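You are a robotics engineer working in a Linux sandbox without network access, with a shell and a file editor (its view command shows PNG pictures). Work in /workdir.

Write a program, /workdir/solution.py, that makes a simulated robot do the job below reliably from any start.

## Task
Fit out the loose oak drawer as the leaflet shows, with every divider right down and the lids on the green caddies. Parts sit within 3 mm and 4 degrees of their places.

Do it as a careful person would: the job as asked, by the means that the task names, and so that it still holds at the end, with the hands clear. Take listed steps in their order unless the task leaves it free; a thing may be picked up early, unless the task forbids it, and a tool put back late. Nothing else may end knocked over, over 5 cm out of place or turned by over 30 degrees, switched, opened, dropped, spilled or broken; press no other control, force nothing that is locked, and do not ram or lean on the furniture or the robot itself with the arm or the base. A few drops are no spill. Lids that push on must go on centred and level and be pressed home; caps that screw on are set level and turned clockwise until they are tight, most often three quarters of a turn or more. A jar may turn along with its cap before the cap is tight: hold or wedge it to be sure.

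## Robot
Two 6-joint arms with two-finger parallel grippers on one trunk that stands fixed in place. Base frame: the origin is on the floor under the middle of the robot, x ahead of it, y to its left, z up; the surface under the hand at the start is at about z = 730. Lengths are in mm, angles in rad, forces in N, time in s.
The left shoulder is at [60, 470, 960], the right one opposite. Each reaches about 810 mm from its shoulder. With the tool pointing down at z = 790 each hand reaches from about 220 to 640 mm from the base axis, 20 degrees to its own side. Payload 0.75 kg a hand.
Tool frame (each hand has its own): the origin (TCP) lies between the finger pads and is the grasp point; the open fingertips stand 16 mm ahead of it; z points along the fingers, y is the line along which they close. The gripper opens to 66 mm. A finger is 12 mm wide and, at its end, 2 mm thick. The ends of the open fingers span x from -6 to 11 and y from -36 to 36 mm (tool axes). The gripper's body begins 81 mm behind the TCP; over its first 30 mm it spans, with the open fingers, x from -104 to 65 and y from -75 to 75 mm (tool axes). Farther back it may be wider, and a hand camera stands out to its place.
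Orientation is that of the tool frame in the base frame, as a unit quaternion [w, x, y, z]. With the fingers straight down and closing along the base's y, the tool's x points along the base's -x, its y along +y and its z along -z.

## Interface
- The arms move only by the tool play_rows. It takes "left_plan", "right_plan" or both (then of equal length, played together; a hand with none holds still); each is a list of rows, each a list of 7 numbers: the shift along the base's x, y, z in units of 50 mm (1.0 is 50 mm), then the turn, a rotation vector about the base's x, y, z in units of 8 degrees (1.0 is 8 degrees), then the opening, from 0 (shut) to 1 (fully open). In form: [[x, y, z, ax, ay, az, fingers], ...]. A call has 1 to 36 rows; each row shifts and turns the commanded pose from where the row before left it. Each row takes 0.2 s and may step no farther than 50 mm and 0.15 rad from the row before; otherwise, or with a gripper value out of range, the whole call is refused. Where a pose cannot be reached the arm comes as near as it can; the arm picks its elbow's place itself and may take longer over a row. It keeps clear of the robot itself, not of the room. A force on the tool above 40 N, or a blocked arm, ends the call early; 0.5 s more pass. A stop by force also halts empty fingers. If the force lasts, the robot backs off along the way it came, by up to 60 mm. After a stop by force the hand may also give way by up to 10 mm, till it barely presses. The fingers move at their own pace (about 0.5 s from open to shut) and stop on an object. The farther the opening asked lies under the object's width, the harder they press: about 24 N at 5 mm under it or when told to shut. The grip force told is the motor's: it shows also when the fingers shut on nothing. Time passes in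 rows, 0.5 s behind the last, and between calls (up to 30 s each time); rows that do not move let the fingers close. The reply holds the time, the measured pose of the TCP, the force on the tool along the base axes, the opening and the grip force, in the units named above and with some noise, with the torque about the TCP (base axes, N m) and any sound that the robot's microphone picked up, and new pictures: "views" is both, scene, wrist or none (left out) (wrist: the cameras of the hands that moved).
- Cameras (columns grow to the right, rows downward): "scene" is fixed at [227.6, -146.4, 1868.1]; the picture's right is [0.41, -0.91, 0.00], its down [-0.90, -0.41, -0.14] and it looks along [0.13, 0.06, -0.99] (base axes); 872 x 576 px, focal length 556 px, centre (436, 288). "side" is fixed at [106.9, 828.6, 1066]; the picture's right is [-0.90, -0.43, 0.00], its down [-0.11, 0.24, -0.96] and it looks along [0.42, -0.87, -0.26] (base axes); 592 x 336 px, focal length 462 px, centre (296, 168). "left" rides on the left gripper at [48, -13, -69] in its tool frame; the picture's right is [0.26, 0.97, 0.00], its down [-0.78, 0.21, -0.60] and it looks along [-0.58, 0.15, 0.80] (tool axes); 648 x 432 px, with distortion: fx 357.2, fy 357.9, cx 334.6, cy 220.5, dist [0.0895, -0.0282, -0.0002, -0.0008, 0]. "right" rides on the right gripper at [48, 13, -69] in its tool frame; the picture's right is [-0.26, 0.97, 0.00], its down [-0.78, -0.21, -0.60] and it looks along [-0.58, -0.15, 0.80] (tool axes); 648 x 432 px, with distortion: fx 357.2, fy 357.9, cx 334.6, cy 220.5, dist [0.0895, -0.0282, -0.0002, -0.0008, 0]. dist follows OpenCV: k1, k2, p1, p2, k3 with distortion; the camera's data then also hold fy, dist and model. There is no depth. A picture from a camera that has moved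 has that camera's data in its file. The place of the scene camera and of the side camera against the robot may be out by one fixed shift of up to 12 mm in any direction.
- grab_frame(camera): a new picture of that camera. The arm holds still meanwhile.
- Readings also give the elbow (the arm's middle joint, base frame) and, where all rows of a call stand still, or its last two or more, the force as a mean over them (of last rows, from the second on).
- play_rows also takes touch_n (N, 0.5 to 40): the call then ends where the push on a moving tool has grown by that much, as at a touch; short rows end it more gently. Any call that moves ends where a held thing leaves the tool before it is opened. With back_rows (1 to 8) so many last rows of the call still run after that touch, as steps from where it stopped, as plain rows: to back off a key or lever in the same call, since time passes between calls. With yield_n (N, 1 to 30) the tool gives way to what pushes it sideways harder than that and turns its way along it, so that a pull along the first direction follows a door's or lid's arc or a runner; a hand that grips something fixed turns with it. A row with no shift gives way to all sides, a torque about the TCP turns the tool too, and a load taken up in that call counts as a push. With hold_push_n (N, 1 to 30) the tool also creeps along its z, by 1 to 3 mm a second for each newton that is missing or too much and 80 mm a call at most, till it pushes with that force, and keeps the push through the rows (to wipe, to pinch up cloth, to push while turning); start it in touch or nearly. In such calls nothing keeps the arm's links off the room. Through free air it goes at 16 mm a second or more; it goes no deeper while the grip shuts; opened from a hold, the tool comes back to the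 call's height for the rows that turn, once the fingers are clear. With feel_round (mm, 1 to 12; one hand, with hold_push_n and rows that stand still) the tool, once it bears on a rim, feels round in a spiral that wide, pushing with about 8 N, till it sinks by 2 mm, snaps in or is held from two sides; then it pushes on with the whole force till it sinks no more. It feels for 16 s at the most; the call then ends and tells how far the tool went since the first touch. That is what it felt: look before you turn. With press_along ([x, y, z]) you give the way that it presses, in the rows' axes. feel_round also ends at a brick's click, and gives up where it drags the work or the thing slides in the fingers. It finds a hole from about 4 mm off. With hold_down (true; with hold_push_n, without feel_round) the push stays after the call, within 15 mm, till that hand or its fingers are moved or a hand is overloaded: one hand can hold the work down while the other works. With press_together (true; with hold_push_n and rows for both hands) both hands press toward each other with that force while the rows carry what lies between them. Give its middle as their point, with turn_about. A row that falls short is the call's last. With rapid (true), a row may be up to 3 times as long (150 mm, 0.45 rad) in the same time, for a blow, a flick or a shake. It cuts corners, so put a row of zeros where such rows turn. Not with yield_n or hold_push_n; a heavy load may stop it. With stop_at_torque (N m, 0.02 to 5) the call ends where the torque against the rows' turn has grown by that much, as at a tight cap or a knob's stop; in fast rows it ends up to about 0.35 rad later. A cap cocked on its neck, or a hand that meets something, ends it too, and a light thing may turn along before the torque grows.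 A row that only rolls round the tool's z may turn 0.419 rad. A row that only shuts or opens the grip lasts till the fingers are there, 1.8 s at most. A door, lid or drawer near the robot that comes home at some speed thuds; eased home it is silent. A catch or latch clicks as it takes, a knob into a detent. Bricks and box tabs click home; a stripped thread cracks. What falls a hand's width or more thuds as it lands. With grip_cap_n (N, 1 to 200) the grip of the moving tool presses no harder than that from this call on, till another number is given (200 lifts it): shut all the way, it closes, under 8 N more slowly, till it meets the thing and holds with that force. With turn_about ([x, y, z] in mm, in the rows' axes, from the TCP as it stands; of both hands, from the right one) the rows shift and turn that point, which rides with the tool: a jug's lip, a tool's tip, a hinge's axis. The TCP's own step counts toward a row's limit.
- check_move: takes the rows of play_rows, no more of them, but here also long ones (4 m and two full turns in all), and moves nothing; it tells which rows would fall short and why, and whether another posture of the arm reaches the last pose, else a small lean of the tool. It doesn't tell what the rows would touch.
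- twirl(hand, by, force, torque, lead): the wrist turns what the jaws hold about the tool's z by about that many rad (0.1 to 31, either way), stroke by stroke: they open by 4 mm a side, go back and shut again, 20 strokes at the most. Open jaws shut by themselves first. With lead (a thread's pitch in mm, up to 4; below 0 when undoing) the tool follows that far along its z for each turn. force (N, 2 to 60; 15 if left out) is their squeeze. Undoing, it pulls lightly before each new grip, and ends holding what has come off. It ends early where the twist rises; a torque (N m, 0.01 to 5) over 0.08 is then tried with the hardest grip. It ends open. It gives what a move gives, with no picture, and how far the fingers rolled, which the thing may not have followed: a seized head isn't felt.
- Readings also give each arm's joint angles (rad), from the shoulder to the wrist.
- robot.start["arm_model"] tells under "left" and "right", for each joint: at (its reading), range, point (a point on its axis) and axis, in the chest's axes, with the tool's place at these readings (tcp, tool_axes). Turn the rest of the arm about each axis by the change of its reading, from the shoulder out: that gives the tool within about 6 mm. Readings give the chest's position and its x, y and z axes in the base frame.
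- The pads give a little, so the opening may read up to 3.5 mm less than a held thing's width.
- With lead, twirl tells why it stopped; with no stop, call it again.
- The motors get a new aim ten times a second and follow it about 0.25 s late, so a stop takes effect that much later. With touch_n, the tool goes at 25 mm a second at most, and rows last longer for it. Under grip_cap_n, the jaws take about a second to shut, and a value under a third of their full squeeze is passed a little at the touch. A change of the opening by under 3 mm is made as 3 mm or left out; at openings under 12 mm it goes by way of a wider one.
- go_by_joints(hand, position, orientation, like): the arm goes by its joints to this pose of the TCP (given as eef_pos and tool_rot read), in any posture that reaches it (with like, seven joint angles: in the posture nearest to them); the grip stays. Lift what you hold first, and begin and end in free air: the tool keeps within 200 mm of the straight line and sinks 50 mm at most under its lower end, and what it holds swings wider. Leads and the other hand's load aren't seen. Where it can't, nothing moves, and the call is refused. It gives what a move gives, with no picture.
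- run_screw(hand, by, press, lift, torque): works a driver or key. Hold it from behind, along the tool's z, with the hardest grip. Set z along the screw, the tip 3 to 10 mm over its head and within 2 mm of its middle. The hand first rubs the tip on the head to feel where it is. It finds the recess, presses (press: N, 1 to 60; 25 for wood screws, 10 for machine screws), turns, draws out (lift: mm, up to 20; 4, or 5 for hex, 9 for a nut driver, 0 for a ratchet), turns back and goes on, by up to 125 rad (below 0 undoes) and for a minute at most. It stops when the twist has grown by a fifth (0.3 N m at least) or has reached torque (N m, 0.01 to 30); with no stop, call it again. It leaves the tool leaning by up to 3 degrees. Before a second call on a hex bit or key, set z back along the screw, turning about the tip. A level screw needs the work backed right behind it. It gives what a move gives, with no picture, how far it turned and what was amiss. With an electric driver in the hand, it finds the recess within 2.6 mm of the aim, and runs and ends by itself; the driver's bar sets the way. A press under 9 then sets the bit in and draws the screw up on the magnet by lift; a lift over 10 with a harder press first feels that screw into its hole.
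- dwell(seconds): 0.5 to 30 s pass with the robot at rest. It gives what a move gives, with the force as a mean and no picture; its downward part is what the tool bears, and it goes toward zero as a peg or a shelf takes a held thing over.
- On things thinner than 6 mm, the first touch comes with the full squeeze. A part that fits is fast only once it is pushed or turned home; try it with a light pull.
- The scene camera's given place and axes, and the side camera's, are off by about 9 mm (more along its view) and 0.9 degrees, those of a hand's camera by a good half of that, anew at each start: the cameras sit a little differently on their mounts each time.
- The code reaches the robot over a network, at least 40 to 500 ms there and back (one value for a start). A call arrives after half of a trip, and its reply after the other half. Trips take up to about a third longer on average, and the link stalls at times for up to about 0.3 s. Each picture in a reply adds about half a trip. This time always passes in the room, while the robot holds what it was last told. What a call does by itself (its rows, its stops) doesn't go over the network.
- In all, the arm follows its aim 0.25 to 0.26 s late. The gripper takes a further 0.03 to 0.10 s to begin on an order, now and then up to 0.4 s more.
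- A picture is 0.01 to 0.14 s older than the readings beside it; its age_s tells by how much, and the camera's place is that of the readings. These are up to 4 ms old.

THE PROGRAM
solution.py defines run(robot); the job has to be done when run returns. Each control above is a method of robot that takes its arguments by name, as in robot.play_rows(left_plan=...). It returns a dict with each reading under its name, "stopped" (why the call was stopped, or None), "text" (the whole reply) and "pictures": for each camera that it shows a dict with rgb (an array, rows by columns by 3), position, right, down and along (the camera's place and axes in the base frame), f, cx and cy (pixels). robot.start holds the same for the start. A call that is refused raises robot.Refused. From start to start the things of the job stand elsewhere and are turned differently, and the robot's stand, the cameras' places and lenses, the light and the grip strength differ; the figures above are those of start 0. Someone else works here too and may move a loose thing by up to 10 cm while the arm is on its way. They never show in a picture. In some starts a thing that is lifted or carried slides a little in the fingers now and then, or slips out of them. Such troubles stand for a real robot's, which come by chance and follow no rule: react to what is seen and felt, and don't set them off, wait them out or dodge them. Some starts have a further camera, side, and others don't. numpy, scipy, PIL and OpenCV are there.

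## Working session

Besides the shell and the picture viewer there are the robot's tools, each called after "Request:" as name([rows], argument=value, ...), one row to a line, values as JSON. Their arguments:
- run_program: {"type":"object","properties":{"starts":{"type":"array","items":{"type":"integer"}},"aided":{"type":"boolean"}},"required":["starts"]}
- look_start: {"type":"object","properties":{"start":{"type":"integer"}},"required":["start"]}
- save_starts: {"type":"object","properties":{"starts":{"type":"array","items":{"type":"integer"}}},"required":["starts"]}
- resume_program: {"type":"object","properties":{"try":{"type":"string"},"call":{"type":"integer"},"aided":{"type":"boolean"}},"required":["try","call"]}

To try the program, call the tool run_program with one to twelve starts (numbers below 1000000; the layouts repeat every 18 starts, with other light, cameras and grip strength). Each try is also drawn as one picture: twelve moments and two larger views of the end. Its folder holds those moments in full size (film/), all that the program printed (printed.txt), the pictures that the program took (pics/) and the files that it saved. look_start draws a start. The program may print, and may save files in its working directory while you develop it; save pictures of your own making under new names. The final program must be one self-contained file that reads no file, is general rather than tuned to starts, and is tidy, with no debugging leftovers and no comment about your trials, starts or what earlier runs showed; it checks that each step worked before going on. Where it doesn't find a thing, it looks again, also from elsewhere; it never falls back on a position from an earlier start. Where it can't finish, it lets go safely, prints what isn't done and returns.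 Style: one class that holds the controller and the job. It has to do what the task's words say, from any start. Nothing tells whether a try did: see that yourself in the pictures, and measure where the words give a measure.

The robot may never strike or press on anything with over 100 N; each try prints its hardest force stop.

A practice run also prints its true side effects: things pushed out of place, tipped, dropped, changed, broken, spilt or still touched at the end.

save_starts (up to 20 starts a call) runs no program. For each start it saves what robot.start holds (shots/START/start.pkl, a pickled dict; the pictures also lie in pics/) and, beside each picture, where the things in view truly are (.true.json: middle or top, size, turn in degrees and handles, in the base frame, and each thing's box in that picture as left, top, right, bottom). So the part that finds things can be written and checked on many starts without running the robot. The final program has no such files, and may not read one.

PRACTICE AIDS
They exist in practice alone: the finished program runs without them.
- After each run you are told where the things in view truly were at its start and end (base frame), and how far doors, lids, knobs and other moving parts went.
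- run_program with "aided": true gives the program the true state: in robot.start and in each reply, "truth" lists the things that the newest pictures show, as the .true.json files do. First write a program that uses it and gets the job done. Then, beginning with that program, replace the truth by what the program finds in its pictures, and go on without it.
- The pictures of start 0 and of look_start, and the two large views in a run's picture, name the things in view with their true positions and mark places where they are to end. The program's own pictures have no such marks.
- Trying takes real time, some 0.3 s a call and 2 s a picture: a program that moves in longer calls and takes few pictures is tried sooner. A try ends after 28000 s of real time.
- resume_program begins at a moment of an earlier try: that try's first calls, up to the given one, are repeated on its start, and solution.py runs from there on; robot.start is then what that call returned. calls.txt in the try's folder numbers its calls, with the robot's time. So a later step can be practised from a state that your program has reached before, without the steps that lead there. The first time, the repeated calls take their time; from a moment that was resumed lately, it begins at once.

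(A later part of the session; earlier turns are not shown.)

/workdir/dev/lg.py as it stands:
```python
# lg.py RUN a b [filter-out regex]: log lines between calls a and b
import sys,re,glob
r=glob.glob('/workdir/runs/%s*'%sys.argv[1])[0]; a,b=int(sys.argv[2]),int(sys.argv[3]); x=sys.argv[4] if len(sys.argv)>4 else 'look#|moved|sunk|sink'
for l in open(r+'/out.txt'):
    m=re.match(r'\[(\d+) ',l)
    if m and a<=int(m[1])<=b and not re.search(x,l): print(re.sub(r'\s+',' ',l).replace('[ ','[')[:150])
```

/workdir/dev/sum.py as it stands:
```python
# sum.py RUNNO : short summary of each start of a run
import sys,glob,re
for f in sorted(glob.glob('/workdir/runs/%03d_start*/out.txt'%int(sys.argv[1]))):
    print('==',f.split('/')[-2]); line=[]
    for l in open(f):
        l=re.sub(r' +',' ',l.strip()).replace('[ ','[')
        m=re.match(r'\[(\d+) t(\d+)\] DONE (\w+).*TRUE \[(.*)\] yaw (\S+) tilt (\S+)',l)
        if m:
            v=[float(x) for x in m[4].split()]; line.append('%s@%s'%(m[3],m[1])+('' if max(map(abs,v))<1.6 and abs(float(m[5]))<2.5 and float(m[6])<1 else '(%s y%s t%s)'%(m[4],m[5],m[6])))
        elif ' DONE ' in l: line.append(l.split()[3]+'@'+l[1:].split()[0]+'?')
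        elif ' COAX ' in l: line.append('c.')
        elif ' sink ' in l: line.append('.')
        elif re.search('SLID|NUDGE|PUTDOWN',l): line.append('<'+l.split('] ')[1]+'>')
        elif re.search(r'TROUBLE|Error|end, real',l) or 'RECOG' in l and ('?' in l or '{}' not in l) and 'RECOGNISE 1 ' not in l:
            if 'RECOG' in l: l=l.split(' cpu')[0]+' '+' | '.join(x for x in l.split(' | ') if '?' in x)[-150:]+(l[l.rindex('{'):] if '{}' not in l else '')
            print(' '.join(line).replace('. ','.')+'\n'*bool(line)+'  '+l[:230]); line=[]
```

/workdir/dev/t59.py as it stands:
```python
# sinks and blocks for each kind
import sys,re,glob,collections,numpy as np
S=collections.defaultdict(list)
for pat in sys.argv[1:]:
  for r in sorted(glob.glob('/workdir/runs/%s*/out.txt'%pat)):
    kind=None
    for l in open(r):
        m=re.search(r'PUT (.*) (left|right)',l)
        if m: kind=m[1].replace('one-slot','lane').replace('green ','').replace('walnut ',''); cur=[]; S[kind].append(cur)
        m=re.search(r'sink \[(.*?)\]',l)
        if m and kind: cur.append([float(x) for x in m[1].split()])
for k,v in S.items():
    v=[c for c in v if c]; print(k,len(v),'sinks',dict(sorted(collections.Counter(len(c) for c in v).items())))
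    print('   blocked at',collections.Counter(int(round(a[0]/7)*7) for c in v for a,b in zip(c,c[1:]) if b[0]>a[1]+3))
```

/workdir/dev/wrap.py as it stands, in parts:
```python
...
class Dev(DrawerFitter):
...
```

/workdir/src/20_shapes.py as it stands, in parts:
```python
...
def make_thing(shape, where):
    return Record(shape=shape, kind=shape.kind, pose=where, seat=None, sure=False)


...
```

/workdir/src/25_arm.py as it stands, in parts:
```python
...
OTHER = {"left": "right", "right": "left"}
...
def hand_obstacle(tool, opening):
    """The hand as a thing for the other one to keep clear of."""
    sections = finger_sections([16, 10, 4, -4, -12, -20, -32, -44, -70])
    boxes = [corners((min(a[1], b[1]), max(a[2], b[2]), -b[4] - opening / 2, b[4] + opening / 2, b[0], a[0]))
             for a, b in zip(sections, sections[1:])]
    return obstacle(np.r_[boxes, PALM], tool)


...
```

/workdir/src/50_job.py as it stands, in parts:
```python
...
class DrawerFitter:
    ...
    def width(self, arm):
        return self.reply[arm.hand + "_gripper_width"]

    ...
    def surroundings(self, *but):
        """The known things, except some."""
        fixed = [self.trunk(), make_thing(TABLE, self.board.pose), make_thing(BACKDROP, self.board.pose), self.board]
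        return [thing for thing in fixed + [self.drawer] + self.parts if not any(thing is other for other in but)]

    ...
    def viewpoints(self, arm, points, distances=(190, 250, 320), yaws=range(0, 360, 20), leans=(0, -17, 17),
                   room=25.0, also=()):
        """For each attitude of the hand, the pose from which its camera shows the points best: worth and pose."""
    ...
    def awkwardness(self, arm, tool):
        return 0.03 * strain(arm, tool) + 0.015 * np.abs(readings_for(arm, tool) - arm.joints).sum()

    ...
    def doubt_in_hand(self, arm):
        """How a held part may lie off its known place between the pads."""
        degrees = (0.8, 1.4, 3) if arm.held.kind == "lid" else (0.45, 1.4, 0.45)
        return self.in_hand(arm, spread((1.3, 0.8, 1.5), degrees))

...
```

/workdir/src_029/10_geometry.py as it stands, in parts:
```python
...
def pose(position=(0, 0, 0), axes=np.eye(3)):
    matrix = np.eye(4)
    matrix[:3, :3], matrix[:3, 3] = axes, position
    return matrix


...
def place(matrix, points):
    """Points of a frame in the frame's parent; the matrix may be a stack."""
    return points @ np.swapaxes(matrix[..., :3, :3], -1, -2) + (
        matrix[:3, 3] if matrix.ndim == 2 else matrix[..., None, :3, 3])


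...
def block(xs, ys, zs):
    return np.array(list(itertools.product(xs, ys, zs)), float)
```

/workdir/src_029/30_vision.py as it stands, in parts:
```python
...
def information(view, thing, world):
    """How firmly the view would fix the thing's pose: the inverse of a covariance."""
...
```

Request:
run_program(starts=[36,37,39,41], aided=true)

```text
start 36: the program ran to its end; ended at 1409 s after 554 calls; force stops 0; side effects: none; picture: runs/030_start36/film.png
truly, at the start (base frame, mm): lane divider middle [467.0, 275.0, 759.0], turned 0.0 degrees; one-slot divider middle [498.0, 128.0, 755.0], turned -174.0 degrees; lane divider middle [467.0, 220.0, 759.0], turned 0.0 degrees; long walnut divider middle [545.0, 362.0, 755.0], turned -150.0 degrees; short walnut divider middle [580.0, -315.0, 759.0], turned 0.0 degrees; short walnut divider middle [605.0, -461.0, 755.0], turned -97.0 degrees; painted caddy middle [355.0, -452.0, 768.0], turned -87.0 degrees; walnut caddy middle [352.0, -531.0, 768.0], turned 116.0 degrees; walnut caddy middle [421.0, -309.0, 768.0], turned 156.0 degrees; painted caddy middle [324.0, -367.0, 768.0], turned -99.0 degrees; caddy lid middle [430.0, -498.0, 754.0], turned -90.0 degrees; caddy lid middle [545.0, -475.0, 754.0], turned -82.0 degrees; loose oak drawer middle [470.0, -75.0, 789.0], turned 180.0 degrees; drawer kit board middle [475.0, -90.0, 741.0], turned -90.0 degrees; electric cross screwdriver middle [729.0, -317.0, 889.0], turned -90.0 degrees; way bar (green end pushed in: it drives in; red: o middle [724.0, -317.0, 838.0], slid to 5.0 (shut -5.0, open 5.0)
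truly, at the end (base frame, mm): lane divider middle [404.0, -98.0, 765.0], turned -90.0 degrees; one-slot divider middle [470.0, -98.0, 765.0], turned -90.0 degrees; lane divider middle [535.0, -98.0, 765.0], turned -90.0 degrees; long walnut divider middle [470.0, -172.0, 765.0], turned 0.0 degrees; short walnut divider middle [377.0, -68.0, 765.0], turned 0.0 degrees; short walnut divider middle [562.0, -68.0, 765.0], turned 180.0 degrees; painted caddy middle [566.0, -205.0, 778.0], turned 89.0 degrees; walnut caddy middle [436.0, -206.0, 778.0], turned 1.0 degrees; walnut caddy middle [502.0, -203.0, 778.0], turned -179.0 degrees; painted caddy middle [373.0, -205.0, 778.0], turned 90.0 degrees; caddy lid middle [373.0, -206.0, 815.0], turned 0.0 degrees; caddy lid middle [566.0, -206.0, 815.0], turned -1.0 degrees
truly, parts that move: way bar (green end pushed in: it drives in; red: o slides from -5 (shut) to 5 (open) mm: 5 at the start, 5 to 5 on the way, 5 at the end; electric cross screwdriver shaft turns from 0 (shut) to 360 (open) degrees: 0 at the start, 0 to 0 on the way, 0 at the end
Trouble: the right hand has missed the walnut caddy.
The drawer is fitted out.

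start 37: the program ran to its end; ended at 1626 s after 527 calls; force stops 0; side effects: none; picture: runs/030_start37/film.png
truly, at the start (base frame, mm): lane divider middle [517.0, 375.0, 759.0], turned 0.0 degrees; one-slot divider middle [517.0, 265.0, 759.0], turned 0.0 degrees; lane divider middle [517.0, 320.0, 759.0], turned 0.0 degrees; long walnut divider middle [517.0, 430.0, 759.0], turned 0.0 degrees; short walnut divider middle [697.0, -201.0, 755.0], turned 130.0 degrees; short walnut divider middle [573.0, -289.0, 755.0], turned 50.0 degrees; painted caddy middle [399.0, -407.0, 768.0], turned -150.0 degrees; walnut caddy middle [394.0, -240.0, 768.0], turned 65.0 degrees; walnut caddy middle [532.0, -206.0, 768.0], turned -160.0 degrees; painted caddy middle [472.0, -288.0, 768.0], turned -93.0 degrees; caddy lid middle [498.0, -439.0, 754.0], turned 51.0 degrees; caddy lid middle [595.0, -375.0, 754.0], turned -82.0 degrees; loose oak drawer middle [520.0, 25.0, 789.0], turned 180.0 degrees; drawer kit board middle [525.0, 10.0, 741.0], turned -90.0 degrees
truly, at the end (base frame, mm): lane divider middle [460.0, 17.0, 765.0], turned -83.0 degrees; one-slot divider middle [525.0, 25.0, 765.0], turned -84.0 degrees; lane divider middle [590.0, 33.0, 765.0], turned -83.0 degrees; long walnut divider middle [533.0, -48.0, 765.0], turned 7.0 degrees; short walnut divider middle [429.0, 44.0, 765.0], turned 7.0 degrees; short walnut divider middle [613.0, 66.0, 765.0], turned -174.0 degrees; painted caddy middle [439.0, -93.0, 778.0], turned -83.0 degrees; walnut caddy middle [568.0, -78.0, 778.0], turned -84.0 degrees; walnut caddy middle [503.0, -84.0, 778.0], turned 97.0 degrees; painted caddy middle [633.0, -71.0, 778.0], turned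 97.0 degrees; caddy lid middle [633.0, -70.0, 815.0], turned 7.0 degrees; caddy lid middle [439.0, -94.0, 815.0], turned -84.0 degrees
truly, parts that move: way bar (green end pushed in: it drives in; red: o slides from -5 (shut) to 5 (open) mm: 5 at the start, 5 to 5 on the way, 5 at the end; electric cross screwdriver shaft turns from 0 (shut) to 360 (open) degrees: 0 at the start, 0 to 0 on the way, 0 at the end
The drawer is fitted out.

start 39: the program ran to its end; ended at 1519 s after 556 calls; force stops 0; side effects: none; picture: runs/030_start39/film.png
truly, at the start (base frame, mm): lane divider middle [468.0, 325.0, 759.0], turned 0.0 degrees; one-slot divider middle [468.0, 215.0, 759.0], turned 0.0 degrees; lane divider middle [468.0, 270.0, 759.0], turned 0.0 degrees; long walnut divider middle [468.0, 380.0, 759.0], turned 0.0 degrees; short walnut divider middle [634.0, -264.0, 755.0], turned -93.0 degrees; short walnut divider middle [580.0, -325.0, 759.0], turned 0.0 degrees; painted caddy middle [355.0, -265.0, 768.0], turned -86.0 degrees; walnut caddy middle [355.0, -357.0, 768.0], turned -96.0 degrees; walnut caddy middle [458.0, -338.0, 768.0], turned -167.0 degrees; painted caddy middle [352.0, -490.0, 768.0], turned 95.0 degrees; caddy lid middle [439.0, -458.0, 754.0], turned 77.0 degrees; caddy lid middle [590.0, -402.0, 754.0], turned -142.0 degrees; loose oak drawer middle [470.0, -25.0, 789.0], turned 180.0 degrees; drawer kit board middle [475.0, -40.0, 741.0], turned -90.0 degrees; electric cross screwdriver middle [729.0, -267.0, 889.0], turned -90.0 degrees; way bar (green end pushed in: it drives in; red: o middle [724.0, -267.0, 838.0], slid to 5.0 (shut -5.0, open 5.0)
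truly, at the end (base frame, mm): lane divider middle [406.0, -49.0, 765.0], turned -93.0 degrees; one-slot divider middle [471.0, -52.0, 765.0], turned -93.0 degrees; lane divider middle [536.0, -55.0, 765.0], turned -93.0 degrees; long walnut divider middle [467.0, -125.0, 765.0], turned -3.0 degrees; short walnut divider middle [565.0, -26.0, 765.0], turned 177.0 degrees; short walnut divider middle [379.0, -17.0, 765.0], turned -3.0 degrees; painted caddy middle [562.0, -164.0, 778.0], turned -93.0 degrees; walnut caddy middle [433.0, -158.0, 778.0], turned -93.0 degrees; walnut caddy middle [498.0, -159.0, 778.0], turned 87.0 degrees; painted caddy middle [367.0, -154.0, 778.0], turned 87.0 degrees; caddy lid middle [562.0, -165.0, 815.0], turned -3.0 degrees; caddy lid middle [367.0, -155.0, 815.0], turned -2.0 degrees
truly, parts that move: way bar (green end pushed in: it drives in; red: o slides from -5 (shut) to 5 (open) mm: 5 at the start, 5 to 5 on the way, 5 at the end; electric cross screwdriver shaft turns from 0 (shut) to 360 (open) degrees: 0 at the start, 0 to 0 on the way, 0 at the end
Trouble: the short divider has turned too far in the right hand.
The drawer is fitted out.

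start 41: the program ran to its end; ended at 1356 s after 550 calls; force stops 0; side effects: none; picture: runs/030_start41/film.png
truly, at the start (base frame, mm): lane divider middle [517.0, 275.0, 759.0], turned 0.0 degrees; one-slot divider middle [517.0, 165.0, 759.0], turned 0.0 degrees; lane divider middle [517.0, 220.0, 759.0], turned 0.0 degrees; long walnut divider middle [597.0, 359.0, 755.0], turned 13.0 degrees; short walnut divider middle [565.0, -266.0, 755.0], turned 172.0 degrees; short walnut divider middle [633.0, -433.0, 755.0], turned 35.0 degrees; painted caddy middle [376.0, -308.0, 768.0], turned -7.0 degrees; walnut caddy middle [390.0, -452.0, 768.0], turned -31.0 degrees; walnut caddy middle [487.0, -469.0, 768.0], turned -83.0 degrees; painted caddy middle [550.0, -390.0, 768.0], turned -175.0 degrees; caddy lid middle [453.0, -545.0, 754.0], turned 79.0 degrees; caddy lid middle [649.0, -520.0, 754.0], turned -50.0 degrees; loose oak drawer middle [520.0, -75.0, 789.0], turned 180.0 degrees; drawer kit board middle [525.0, -90.0, 741.0], turned -90.0 degrees
truly, at the end (base frame, mm): lane divider middle [458.0, -96.0, 765.0], turned -89.0 degrees; one-slot divider middle [523.0, -95.0, 765.0], turned -89.0 degrees; lane divider middle [588.0, -94.0, 765.0], turned -89.0 degrees; long walnut divider middle [524.0, -169.0, 765.0], turned -179.0 degrees; short walnut divider middle [615.0, -63.0, 765.0], turned -180.0 degrees; short walnut divider middle [430.0, -66.0, 765.0], turned 1.0 degrees; painted caddy middle [427.0, -205.0, 778.0], turned -89.0 degrees; walnut caddy middle [492.0, -202.0, 778.0], turned -90.0 degrees; walnut caddy middle [555.0, -203.0, 778.0], turned 91.0 degrees; painted caddy middle [621.0, -199.0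, 778.0], turned -88.0 degrees; caddy lid middle [620.0, -199.0, 815.0], turned -87.0 degrees; caddy lid middle [427.0, -204.0, 815.0], turned -179.0 degrees
truly, parts that move: way bar (green end pushed in: it drives in; red: o slides from -5 (shut) to 5 (open) mm: 5 at the start, 5 to 5 on the way, 5 at the end; electric cross screwdriver shaft turns from 0 (shut) to 360 (open) degrees: 0 at the start, 0 to 0 on the way, 0 at the end
The drawer is fitted out.
```

```bash
cd /workdir && cp -r src src_030 && python3 dev/t59.py 030 && python3 dev/sum.py 030 | cut -c1-300 && python3 dev/t60.py 'lane|one|long|short' 030 | grep -c . && python3 dev/t60.py 'lane|one|long|short' 030 | grep BLOCK
```

```text
lane divider 12 sinks {4: 10, 9: 1, 15: 1}
   blocked at Counter({49: 13, 35: 1, 42: 1})
long divider 4 sinks {4: 2, 5: 1, 6: 1}
   blocked at Counter({49: 2, 21: 1})
short divider 9 sinks {1: 1, 3: 1, 4: 3, 5: 2, 6: 1, 7: 1}
   blocked at Counter({49: 6, 21: 1})
caddy 16 sinks {4: 16}
   blocked at Counter()
lid 8 sinks {1: 7, 3: 1}
   blocked at Counter({7: 1, 14: 1})
== 030_start36
  [31 t117] RECOGNISE 14 short? 582,-306,759 t1 0.92/132 m1.3 {}
...............one@153 ....lane@199 ....lane@231 ......long@296 ....short@328 ....short@358 ....green@390 ....green@422 ....walnut@453(-0.5 2.0. y1.0 t0.0)
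  [461 t1181] TROUBLE the right hand has missed the walnut caddy @ fill_all fill fill take note_hold note_hold
....walnut@502 .lid@525(-0.5 -1.7 0.5 y-0.8 t0.0) .lid@550(1.6 0.4 0.5 y0.0 t0.0)
  [554 t1409] end, real 2133 s, cpu 262 s, MB 826
== 030_start37
....one@61 <SLID 130 drawn 137 yaw 0.5> ....lane@110 ....lane@144 ....long@189 .....short@249 <SLID -46 drawn 87 yaw 3.1> .......short@324 ....green@357 ....green@386(-1.7 1.6 0. y0.0 t0.0) ....walnut@420 ....walnut@450(-2.6 1.1 0. y0.0 t0.0) .lid@475 .lid@504(0.2 -2.2 0.5 y0.1 t0.0) <SLID -88 drawn
  [527 t1626] end, real 2321 s, cpu 237 s, MB 819
== 030_start39
  [31 t119] RECOGNISE 14 short? 583,-305,759 t0 0.90/148 m0.5 {}
  [33 t155] RECOGNISE 15 [33 t155] RECOGNISE 15 cpu 14 short? 583,-305,759 t1 0.91/212 m1.9 {}
.........one@104 ....lane@150 ....lane@186 ....long@232 .
  [256 t767] TROUBLE the short divider has turned too far in the right hand @ fill_all fill fill put_in put_in lower check_reach
<PUTDOWN short divider>
  [271 t815] RECOGNISE 2 [271 t815] RECOGNISE 2 cpu 4 short? 477,-246,755 t0 0.99/70 m4.1 {}
<SLID 69 drawn 72 yaw -3.5> .....short@327 ....short@356 ....green@386(-2.5 -1.2 0. y0.0 t0.0) ....green@419 ....walnut@451 ....walnut@480 .lid@506 .lid@534 <SLID -72 drawn -3 yaw -3.0>
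  [556 t1519] end, real 2206 s, cpu 297 s, MB 809
== 030_start41
  [25 t101] RECOGNISE 11 lid? 464,-552,746 t0 0.91/49
....one@78 ....lane@126 ....lane@173 .....long@230 <SLID 119 drawn 117 yaw -2.8> ......short@295 <SLID -114 drawn -3 yaw 0.3> ...short@344 ....green@377(-2.7 0.3 0. y0.0 t0.0) ....green@412(-1.8 0.7 0. y0.0 t0.0) ....walnut@444(-2.8 -1.5 0. y0.0 t0.0) ....walnut@477 ...lid@519 .lid@544
  [550 t1356] end, real 1992 s, cpu 231 s, MB 745
45
030_start36  71 one- r r3.0 from  0.2 -0.1 48.0 -0.1 | to -0.0 -0.1 37.0  2.3 -0.1 -0.2 | bias -3.0  0.6 BLOCK
030_start36  77 one- r r3.6 from -1.2  0.2 47.3  0.1 | to  0.3  1.3 39.1  1.8 -0.2 -0.1 | bias -2.3  0.2 BLOCK
030_start36  84 one- r r4.2 from -0.7 -0.2 46.7  0.0 | to -0.2  0.6 39.2  1.7 -0.3 -0.2 | bias -2.8  0.9 BLOCK
030_start36 125 one- r r2.4 from  0.0 -0.2 49.7  0.0 | to -1.0 -0.6 36.9  2.4  0.0 -0.1 | bias -2.0  0.1 BLOCK
030_start36 133 one- r r3.0 from  0.4 -0.4 49.1  0.1 | to  0.5  0.2 37.4  2.4 -0.3 -0.4 | bias -1.5 -0.7 BLOCK
030_start36 268 long r r2.4 from -0.5 -1.2 49.4 -0.0 | to  0.3  2.2 38.9  0.4 -2.8  0.7 | bias -0.3  0.3 BLOCK
030_start36 275 long r r3.0 from  1.5  0.7 52.8 -0.2 | to -1.2 -1.3 35.2 -0.4  4.7  0.7 | bias  0.2 -0.2 BLOCK
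030_start37 228 shor l r2.4 from -0.7  0.7 50.2  0.2 | to  3.9 -2.1 45.1 -0.5 -1.3  0.3 | bias  0.8  0.2 BLOCK
030_start37 286 shor r r2.4 from -2.2  0.2 51.1 -0.1 | to -1.1  3.5 42.9  1.2  1.2  0.0 | bias  0.0 -0.5 BLOCK
030_start37 294 shor r r3.0 from -1.0  0.4 47.2  0.1 | to  2.4  2.5 44.8  0.7  1.1 -0.4 | bias  0.5  0.3 BLOCK
030_start37 301 shor r r3.6 from -0.2 -0.2 51.4  0.0 | to  0.5  2.7 44.4  1.0  0.9 -0.1 | bias -0.6  0.3 BLOCK
030_start39  52 one- l r2.4 from -0.7 -0.5 49.8 -0.3 | to  1.5  1.8 35.7  3.7 -0.2 -0.2 | bias -1.5 -1.3 BLOCK
030_start39  59 one- l r3.0 from  3.9 -2.4 50.9  0.0 | to -1.2  3.1 32.9  5.2  0.4  0.6 | bias -0.8 -0.6 BLOCK
030_start39  67 one- l r3.6 from  0.5  2.8 51.8  0.6 | to  2.4 -1.0 38.3  3.2  0.1 -0.0 | bias -0.4  0.5 BLOCK
030_start39  75 one- l r4.2 from  2.2  0.1 52.7 -0.2 | to  1.7  0.6 39.5 -2.0 -0.2  0.5 | bias -0.7 -0.1 BLOCK
030_start39  84 one- l r2.4 from -0.8 -0.3 50.1  0.2 | to  2.8 -1.8 40.0 -2.1  0.2  0.8 | bias -0.8  0.3 BLOCK
030_start39 254 shor r r2.4 from -1.8 -7.2 46.2 -0.9 | to -1.2  1.2 37.9 -0.1 -11.7 -0.1 | bias -0.3  1.3 BLOCK
030_start39 307 shor r r2.4 from -0.8 -0.4 49.7 -0.3 | to  1.1  3.2 44.5  0.4 -1.1  0.2 | bias -0.2  1.8 BLOCK
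030_start41 268 shor r r2.4 from  1.4  0.0 51.1 -0.1 | to  1.9  3.9 44.5  0.4 -0.9 -0.1 | bias  0.3 -0.1 BLOCK
```

```bash
cd /workdir && python3 dev/lg.py 030_start36 34 153 'sunk|moved|sink' | cut -c1-150 | awk 'NR<=95'
```

```text
[35 t180] look#16 left agree 0.97/198 cam [-1.1 -0.2 0. 0. 0.1 -0. ] drawer 0.00/0 [0. 0. 0.] 
[41 t186] pinch miss [-0.3 -1.3 0.3 0.4 -0.3 0.2] 7.2 
[45 t202] look#17 left agree 0.84/110 cam [0.8 0.6 -0.2 0. 0.1 0.1] drawer 0.89/183 [0.2 -2.1 -0.1] 
[45 t202] look#18 right agree 0.91/298 cam [-0.2 0.5 0.2 0.1 0.1 -0.1] drawer 0.89/183 [0.2 -2.1 -0.1] 
[53 t217] pinch miss [-0.9 -0. 1.5 -0.1 0.2 0.4] 7.2 
[56 t221] PUT one-slot divider right 
[59 t231] look#19 left agree 0.93/224 cam [-0.9 -0.2 1.1 -0.1 0.1 -0.3] drawer 0.97/81 [-0.3 0.2 0. ] 
[59 t231] look#20 right agree 0.83/42 cam [0.3 0.4 0.1 -0. -0.1 0. ] drawer 0.97/81 [-0.3 0.2 0. ] 
[59 t231] est [-0.9 -3. 74.2 -0.5 0.1 0.1] TRUE [-2. -2.5 75. ] yaw 0.0 tilt 0.0 grip [0.3 -0.3 0.1 -0. -0.4 -0.4] 
[61 t234] look#21 left agree 0.96/311 cam [-0.6 -0.2 0.6 -0. 0. -0.1] drawer 0.96/124 [-0.5 0.1 0. ] 
[61 t234] look#22 right agree 0.89/38 cam [0.9 0.4 0.6 -0. 0. 0. ] drawer 0.96/124 [-0.5 0.1 0. ] 
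[61 t234] est [1.9 -1.3 52.4 -0.7 -0.5 -0.6] TRUE [0. -0.5 53. ] yaw 0.0 tilt 0.0 grip [-0.2 0.6 0.6 -0.5 -0.8 -0.1] 
[66 t245] look#23 left agree 0.95/292 cam [-0.3 -0.2 0.4 0. 0.1 -0. ] drawer 0.95/110 [-0.1 -0.1 0.1] 
[66 t245] look#24 right agree 0.80/27 cam [0.8 0.4 0.4 0. -0. -0. ] drawer 0.95/110 [-0.1 -0.1 0.1] 
[66 t245] est [0. 0.3 37.7 2. -0.4 -0.1] TRUE [-3. 1.5 39. ] yaw 1.0 tilt 3.0 grip [0.6 0.5 -1.8 -0.6 0.8 -0.1] 
[69 t249] look#25 left agree 0.95/301 cam [-0.2 -0.2 0.4 0. -0. -0. ] drawer 0.94/119 [-0.3 0.1 0. ] 
[69 t249] look#26 right agree 0.81/33 cam [0.8 0.3 0.5 0. 0. -0. ] drawer 0.94/119 [-0.3 0.1 0. ] 
[69 t249] est [-2.6 -1.7 45.2 0.1 0.8 0.6] TRUE [-5. -0.5 46. ] yaw 2.0 tilt 1.0 grip [0.8 0.3 -3. -0.8 1.4 -0.3] 
[73 t259] look#27 left agree 0.96/299 cam [-0. -0.2 0.4 -0. -0. 0. ] drawer 0.96/115 [0. -0.1 0. ] 
[73 t259] look#28 right agree 0.76/23 cam [0.6 0.4 0.5 0. 0. -0. ] drawer 0.96/115 [0. -0.1 0. ] 
[73 t259] est [-0. -0.1 37. 2.3 -0.1 -0.2] TRUE [-3. 0.5 38. ] yaw 1.0 tilt 3.0 grip [1.6 0.2 -7. -0.7 3.8 -0.2] 
[75 t262] look#29 left agree 0.95/314 cam [0. -0.1 0.2 -0. -0. 0. ] drawer 0.94/121 [0.2 0. -0.1] 
[75 t262] look#30 right agree 0.83/30 cam [0.6 0.4 0.5 -0. 0. 0. ] drawer 0.94/121 [0.2 0. -0.1] 
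[75 t262] est [-0.9 1.3 52.3 0.2 0.1 0.3] TRUE [-3. 1.5 53. ] yaw 1.0 tilt 1.0 grip [1.6 0.2 -7.5 -0.8 4.1 -0.2] 
[79 t272] look#31 left agree 0.96/295 cam [-0.2 -0.2 0. 0.1 0. -0. ] drawer 0.96/110 [-0.3 -0.1 0.1] 
[79 t272] look#32 right agree 0.69/24 cam [0.6 0.5 0.6 0. 0. -0. ] drawer 0.96/110 [-0.3 -0.1 0.1] 
[79 t272] est [0.3 1.3 39.1 1.8 -0.2 -0.1] TRUE [-2. 1.5 40. ] yaw 1.0 tilt 2.0 grip [1.9 0.4 -9.9 -0.8 5.7 -0.1] 
[81 t275] look#33 left agree 0.96/317 cam [-0. -0. 0.1 0. 0. 0. ] drawer 0.94/121 [0.1 0.1 -0.1] 
[81 t275] look#34 right agree 0.71/31 cam [0.6 0.4 0.5 -0. 0. 0. ] drawer 0.94/121 [0.1 0.1 -0.1] 
[81 t275] est [-0.8 0.5 54.4 0.3 0.1 0.2] TRUE [-3. 1.5 55. ] yaw 1.0 tilt 1.0 grip [1.8 0.3 -10. -0.7 5.7 -0.2] 
[87 t289] look#35 left agree 0.95/296 cam [-0.1 -0.2 -0.1 -0. 0. -0. ] drawer 0.94/109 [0.1 -0.1 0.1] 
[87 t289] look#36 right agree 0.72/25 cam [0.6 0.4 0.5 0. 0. -0. ] drawer 0.94/109 [0.1 -0.1 0.1] 
[87 t289] est [-0.2 0.6 39.2 1.7 -0.3 -0.2] TRUE [-3. 1.5 40. ] yaw 1.0 tilt 2.0 grip [2.1 0.1 -12.2 -0.7 7.1 -0.2] 
[90 t296] look#37 left agree 0.95/272 cam [0. -0.1 -0.5 0.1 0.1 0.1] drawer 0.93/159 [0.3 0.5 0. ] 
[90 t296] look#38 right agree 0.76/39 cam [0.5 0.3 0.5 0.1 -0. -0.1] drawer 0.93/159 [0.3 0.5 0. ] 
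[90 t296] est [-1.4 0.3 81.3 0.3 -0.4 0.5] TRUE [-3. 1.5 82. ] yaw 1.0 tilt 1.0 grip [1.3 -0.1 -12.7 -0.6 7.3 -0.3] 
[92 t299] look#39 left agree 0.95/268 cam [0.1 -0. -0.4 0. 0.1 0.1] drawer 0.94/163 [0.1 0.1 -0. ] 
[92 t299] look#40 right agree 0.64/31 cam [0.6 0. 0.3 0.1 -0. -0.1] drawer 0.94/163 [0.1 0.1 -0. ] 
[92 t299] est [-0.9 -0.2 53. -0.1 -0.1 0.1] TRUE [-3. 1.5 54. ] yaw 1.0 tilt 1.0 grip [1.1 -0.1 -12. -0.6 7.1 -0.4] 
[97 t310] look#41 left agree 0.96/230 cam [0.2 0.3 -0.2 -0. 0. 0.1] drawer 0.94/130 [-0.1 0.3 -0. ] 
[97 t310] look#42 right agree 0.63/26 cam [0.7 -0.5 0.3 -0. -0. -0. ] drawer 0.94/130 [-0.1 0.3 -0. ] 
[97 t310] est [-0.1 -0.8 37.1 1.9 -0.2 -0.2] TRUE [-2. 1.5 39. ] yaw 1.0 tilt 3.0 grip [1.2 0.2 -14.6 -0.6 8.7 -0.2] 
[99 t318] look#43 left agree 0.95/220 cam [-0.2 0.2 -0. -0. 0. -0. ] drawer 0.93/124 [-0.2 0.2 0.1] 
[99 t318] look#44 right agree 0.78/26 cam [0.6 -0.4 0.3 0. -0. -0. ] drawer 0.93/124 [-0.2 0.2 0.1] 
[99 t318] est [-0.3 -0.8 29.6 5. -0.1 -0.1] TRUE [-2. 1.5 31. ] yaw 1.0 tilt 6.0 grip [1.3 0.2 -22.6 -0.5 13.7 -0.1] 
[102 t322] look#45 left agree 0.96/244 cam [0.1 0.1 -0.1 0. 0. 0.1] drawer 0.94/140 [0.1 -0.4 -0.1] 
[102 t322] look#46 right agree 0.67/28 cam [0.6 -0.1 0.3 0. 0. -0. ] drawer 0.94/140 [0.1 -0.4 -0.1] 
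[102 t322] est [-1.1 1.7 51.4 0.3 0.1 0.2] TRUE [-3. 3.5 53. ] yaw 1.0 tilt 1.0 grip [1.6 0.2 -23. -0.5 14. -0.1] 
[106 t332] look#47 left agree 0.96/231 cam [0.1 0.1 -0.1 -0.1 -0. 0.1] drawer 0.95/129 [0.1 0.1 0. ] 
[106 t332] look#48 right agree 0.68/23 cam [0.6 -0.2 0.1 0. -0. -0. ] drawer 0.95/129 [0.1 0.1 0. ] 
[106 t332] est [1.1 0.4 36.2 2.3 0.1 -0.4] TRUE [-1. 2.5 38. ] yaw 0.0 tilt 3.0 grip [1.3 0.5 -26.1 -0.4 15.9 0.1] 
[108 t335] look#49 left agree 0.96/251 cam [0. -0.1 -0.1 0. -0. 0. ] drawer 0.94/142 [0. -0.2 -0. ] 
[108 t335] look#50 right agree 0.73/23 cam [0.5 0.1 0.2 0. -0. -0. ] drawer 0.94/142 [0. -0.2 -0. ] 
[108 t335] est [0. 0.1 51.7 0.5 -0.2 0.4] TRUE [-2. 2.5 53. ] yaw 1.0 tilt 1.0 grip [1.6 0.5 -26.9 -0.4 16.2 0. ] 
[112 t345] look#51 left agree 0.96/230 cam [-0. 0.2 -0.1 0. -0. 0. ] drawer 0.94/133 [-0.2 0.4 0.1] 
[112 t345] look#52 right agree 0.68/21 cam [0.6 -0.2 -0. -0. -0. -0. ] drawer 0.94/133 [-0.2 0.4 0.1] 
[112 t345] est [0.8 -1.2 35.7 2.3 -0. -0.3] TRUE [-1. 1.5 37. ] yaw 1.0 tilt 3.0 grip [1. 0.5 -30.1 -0.4 18.4 0.1] 
[114 t348] look#53 left agree 0.96/254 cam [0. 0. -0. -0. -0. 0.] drawer 0.94/147 [-0. -0.2 0. ] 
[114 t348] look#54 right agree 0.62/21 cam [0.5 -0.1 0.2 0. -0. -0. ] drawer 0.94/147 [-0. -0.2 0. ] 
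[114 t348] est [0.3 0.6 51.2 0.1 0.1 -0.1] TRUE [-2. 2.5 53. ] yaw 1.0 tilt 1.0 grip [1.1 0.3 -30.8 -0.4 18.6 -0. ] 
[118 t360] look#55 left agree 0.97/226 cam [-0.2 -0. -0. -0. 0. -0. ] drawer 0.95/132 [-0. 0.2 -0. ] 
[118 t360] look#56 right agree 0.65/22 cam [0.5 0. 0.1 0. -0. -0. ] drawer 0.95/132 [-0. 0.2 -0. ] 
[118 t360] est [-1.5 1.7 35.1 2.5 0.1 -0.3] TRUE [-4. 4.5 37. ] yaw 1.0 tilt 4.0 grip [0.6 0.4 -34.5 -0.3 21.1 0.2] 
[121 t367] look#57 left agree 0.93/186 cam [0.3 -0.4 0.8 -0. -0.1 -0.1] drawer 0.93/77 [0.6 -1. -0.1] 
[121 t367] look#58 right agree 0.71/43 cam [-0. 0.5 -0.8 0. 0.1 0.1] drawer 0.93/77 [0.6 -1. -0.1] 
[121 t367] est [-0.6 4.3 82.1 0.8 0. 0.3] TRUE [-1. 4.5 82. ] yaw 1.0 tilt 1.0 grip [1.6 -0.2 -36.6 -0.3 22. -0. ] 
[123 t370] look#59 left agree 0.95/284 cam [-0.1 -0.2 0.4 0. -0.1 0. ] drawer 0.96/84 [-0.2 -0.2 -0. ] 
[123 t370] look#60 right agree 0.53/22 cam [0.5 1.1 -0.1 0.1 0.1 0.1] drawer 0.96/84 [-0.2 -0.2 -0. ] 
[123 t370] est [1. 1. 53.1 -0.3 0.3 -0.3] TRUE [-1. 0.5 54. ] yaw 1.0 tilt 1.0 grip [1.9 0.7 -36.3 -0.5 21.8 0.3] 
[127 t380] look#61 left agree 0.93/230 cam [-0.1 -0.1 0.4 0.1 -0. -0. ] drawer 0.95/90 [-0. 0. 0.1] 
[127 t380] look#62 right agree 0.56/23 cam [0.3 0.8 -0.3 0. -0. -0. ] drawer 0.95/90 [-0. 0. 0.1] 
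[127 t380] est [-1. -0.6 36.9 2.4 0. -0.1] TRUE [-3. -0.5 38. ] yaw 1.0 tilt 3.0 grip [0.9 0.4 -39.4 -0.5 23.9 0.3] 
[130 t384] look#63 left agree 0.94/279 cam [-0.2 -0.3 0.3 0.1 -0. -0. ] drawer 0.96/81 [-0.1 -0.2 -0. ] 
[130 t384] look#64 right agree 0.55/22 cam [0.5 1.2 -0.2 0.1 0. 0. ] drawer 0.96/81 [-0.1 -0.2 -0. ] 
[130 t384] est [0.4 0.3 50.4 0.2 -0. -0.1] TRUE [-2. -0.5 51. ] yaw 1.0 tilt 1.0 grip [1.2 0.7 -39.6 -0.6 24. 0.3] 
[135 t395] look#65 left agree 0.94/243 cam [0.2 -0.3 0.3 -0. -0. -0. ] drawer 0.96/84 [-0. 0.2 0. ] 
[135 t395] look#66 right agree 0.66/21 cam [0.3 0.5 -0.3 0. -0. -0. ] drawer 0.96/84 [-0. 0.2 0. ] 
[135 t395] est [0.5 0.2 37.4 2.4 -0.3 -0.4] TRUE [-1. -0.5 38. ] yaw 1.0 tilt 3.0 grip [0.7 0.1 -43.6 -0.6 26.2 0.2] 
[137 t398] look#67 left agree 0.95/285 cam [-0.1 -0.1 0.3 0. -0. -0. ] drawer 0.97/87 [0.4 0.3 -0.1] 
[137 t398] look#68 right agree 0.68/24 cam [0.1 0.5 -0.8 0.1 0.1 0.1] drawer 0.97/87 [0.4 0.3 -0.1] 
[137 t398] est [0.4 0.5 55.3 0.2 -0.2 -0.3] TRUE [-1. 0.5 56. ] yaw 1.0 tilt 1.0 grip [0.4 0.2 -44. -0.6 26.3 0.3] 
[142 t409] look#69 left agree 0.97/189 cam [-0. 0. 0.1 0.1 0.1 0. ] drawer 0.99/86 [0.3 0. 0. ] 
[142 t409] look#70 right agree 0.60/21 cam [0.1 0.4 -0.5 0. -0. 0. ] drawer 0.99/86 [0.3 0. 0. ] 
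[142 t409] est [-0.3 -0.7 32.2 0.1 -0. -0.5] TRUE [0. -0.5 32. ] yaw 0.0 tilt 1.0 grip [0.4 0.2 -44. -0.6 26.3 0.3] 
[144 t417] look#71 left agree 0.96/163 cam [-0. 0. 0.1 0.1 0. 0. ] drawer 0.97/89 [0.4 0. 0.1] 
[144 t417] look#72 right agree 0.52/21 cam [-0.1 0.7 -0. 0. -0. 0. ] drawer 0.97/89 [0.4 0. 0.1] 
[144 t417] est [-0.8 -1.2 17. -0.3 -0. -0.5] TRUE [-1. -0.5 17. ] yaw 0.0 tilt 0.0 grip [0.3 -0. -42.3 -0.3 25.8 0.2] 
[146 t425] look#73 left agree 0.98/103 cam [0.1 -0.1 0.5 0. -0. -0. ] drawer 0.99/91 [-0.1 0. 0. ] 
[146 t425] look#74 right agree 0.20/15 cam [-0.1 0.1 0.1 0. -0. 0. ] drawer 0.99/91 [-0.1 0. 0. ] 
[146 t425] est [-0.4 -1.3 3.7 0.1 -0.3 -0.6] TRUE [-1. -0.5 3. ] yaw 0.0 tilt 0.0 grip [0.3 -0. -42.3 -0.3 25.8 0.2] 
[148 t428] look#75 left agree 0.98/97 cam [0. 0. 0.4 0. 0. 0. ] drawer 0.98/92 [0. -0. 0.] 
[148 t428] look#76 right agree 0.46/15 cam [0.4 -0. -0.1 -0. 0. -0. ] drawer 0.98/92 [0. -0. 0.] 
[148 t428] est [-0.8 -1.2 -0.5 -0.2 -0.3 -0.6] TRUE [-1. -0.5 0. ] yaw 0.0 tilt 0.0 grip [0.3 -0. -42.3 -0.3 25.8 0.2] 
[153 t435] look#77 left agree 0.99/148 cam [0.5 0. -0. 0. 0. 0. ] drawer 0.97/157 [-0.2 -0.2 -0.1] 
[153 t435] look#78 right agree 0.94/95 cam [0.1 1. -0. 0.1 -0.1 0. ] drawer 0.97/157 [-0.2 -0.2 -0.1] 
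```

```bash
cd /workdir && cat dev/v.py; python3 dev/v.py 030_start36 21 22 41 59
```

```text
# v.py RUN n n n -> pics/a.png
import sys,cv2,numpy as np,glob
r=glob.glob('/workdir/runs/%s*'%sys.argv[1])[0] if sys.argv[1]!='fake' else '/workdir/fake'
ims=[cv2.imread('%s/v%03d.jpg'%(r,int(n))) for n in sys.argv[2:]]
sc=1 if len(ims)==1 else .8 if len(ims)<=4 else .55; cols=1 if len(ims)==1 else 2 if len(ims)<=4 else 3
ims=[cv2.resize(i,(int(972*sc),int(648*sc)),interpolation=cv2.INTER_AREA) for i in ims]
while len(ims)%cols: ims.append(ims[0]*0)
cv2.imwrite('/workdir/pics/a.png',np.vstack([np.hstack(ims[i:i+cols]) for i in range(0,len(ims),cols)]))
```

View /workdir/pics/a.png

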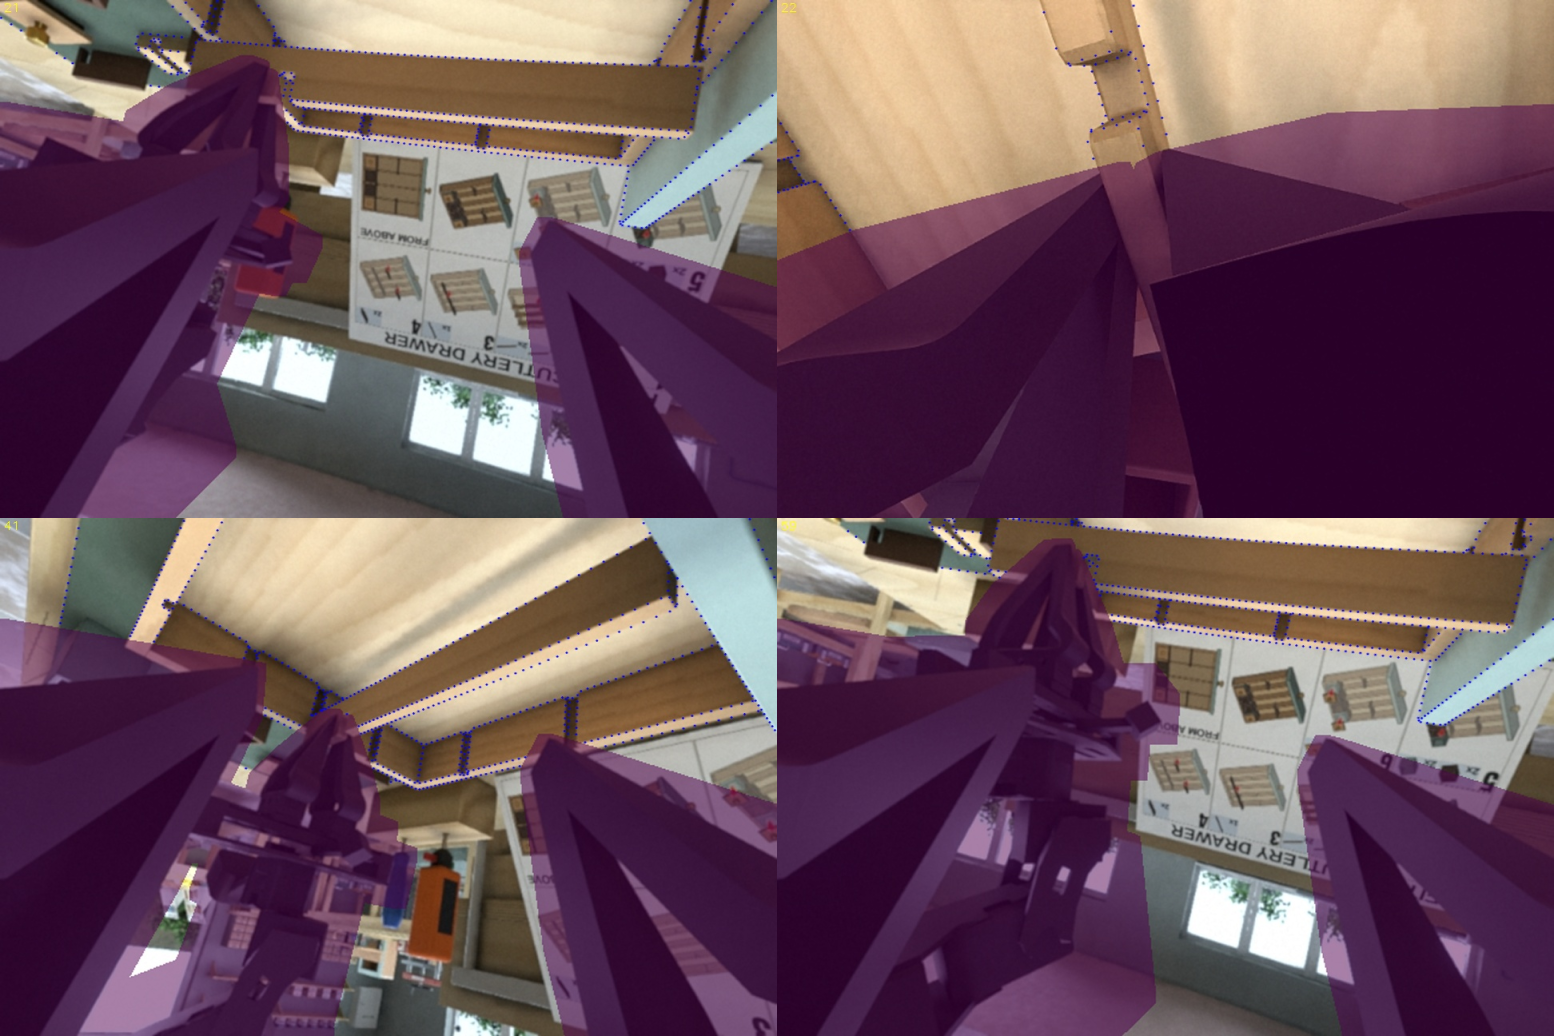

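```bash
cd /workdir && cat > dev/w_hook.py <<'EOF'
_w=Dev.watch; NW=int(os.environ.get('NW',1)); cnt=[0]
def w(self,arm,drop=0.0,tried=()):
    if drop:
        observer, part, tool = self.arms[OTHER[arm.hand]], arm.held, self.tool(arm)
        box, lower = part.shape.solids[0], pose(-0.3 * drop * Z)
        lowered, hands = make_thing(part.shape, lower @ part.pose), [hand_obstacle(pose(-share * drop * Z) @ tool, self.width(arm) + 20) for share in (0.3, 1)]
        points = place(part.pose, block(np.linspace(*box[:, 0], 4), *box.T[1:]))
        lens, world = self.lens(observer), self.surroundings(part) + [lowered, hands[0]]
        mount, known, options = lens.pose, np.linalg.inv(4 * self.doubt_in_hand(arm)), []
        levers = np.concatenate([np.c_[np.eye(3), np.cross(np.eye(3), point - part.pose[:3, 3]).T] for point in points])
        for _, stance in self.viewpoints(observer, points, (190, 250, 320, 400), leans=(0, -17, -34, -50), room=30, also=hands):
            lens.pose = stance @ mount
            left = levers @ np.linalg.inv(known + information(lens, lowered, world)) @ levers.T
            sd=np.sqrt(np.diag(left).reshape(-1,3).max(0)); aw=1.5*self.awkwardness(observer, stance)
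            options.append((np.log(left.trace()) / 2 + aw,np.log(np.diag(left).reshape(-1,3).sum(0)@[1,1,.1])/2+aw,aw,sd,lens.pose[:3,3]-part.pose[:3,3]))
        print(part.kind,arm.hand,(tool[:3,3]-part.pose[:3,3]).round())
        for key in (0,1):
            for o in sorted(options,key=lambda o:o[key])[:4]: print('  %d: %.2f %.2f aw %.2f'%(key,*o[:3]),o[3].round(2).tolist(),o[4].round(),flush=True)
        cnt[0]+=1
        if cnt[0]>=NW: os._exit(0)
    return _w(self,arm,drop,tried)
Dev.watch=w
EOF
NW=1 timeout 560 python3 dev/replay.py 030_start36 dev/w_hook.py
```

```text
one-slot divider right [  1. -99.  13.]
  0: 1.84 1.71 aw 0.08 [1.65, 0.67, 1.0] [-221.   61.  100.]
  0: 1.96 1.70 aw 0.09 [1.33, 0.73, 1.43] [-187.   48.  159.]
  0: 2.27 2.05 aw 0.10 [2.34, 0.88, 2.07] [-140.  177.  107.]
  0: 2.27 2.12 aw 0.13 [2.81, 0.42, 1.75] [-187.  133.  100.]
  1: 1.96 1.70 aw 0.09 [1.33, 0.73, 1.43] [-187.   48.  159.]
  1: 1.84 1.71 aw 0.08 [1.65, 0.67, 1.0] [-221.   61.  100.]
  1: 2.27 1.92 aw 0.11 [1.97, 0.77, 2.43] [-161.   92.  168.]
  1: 2.45 1.95 aw 0.10 [2.19, 0.5, 3.5] [-120.  141.  168.]
```

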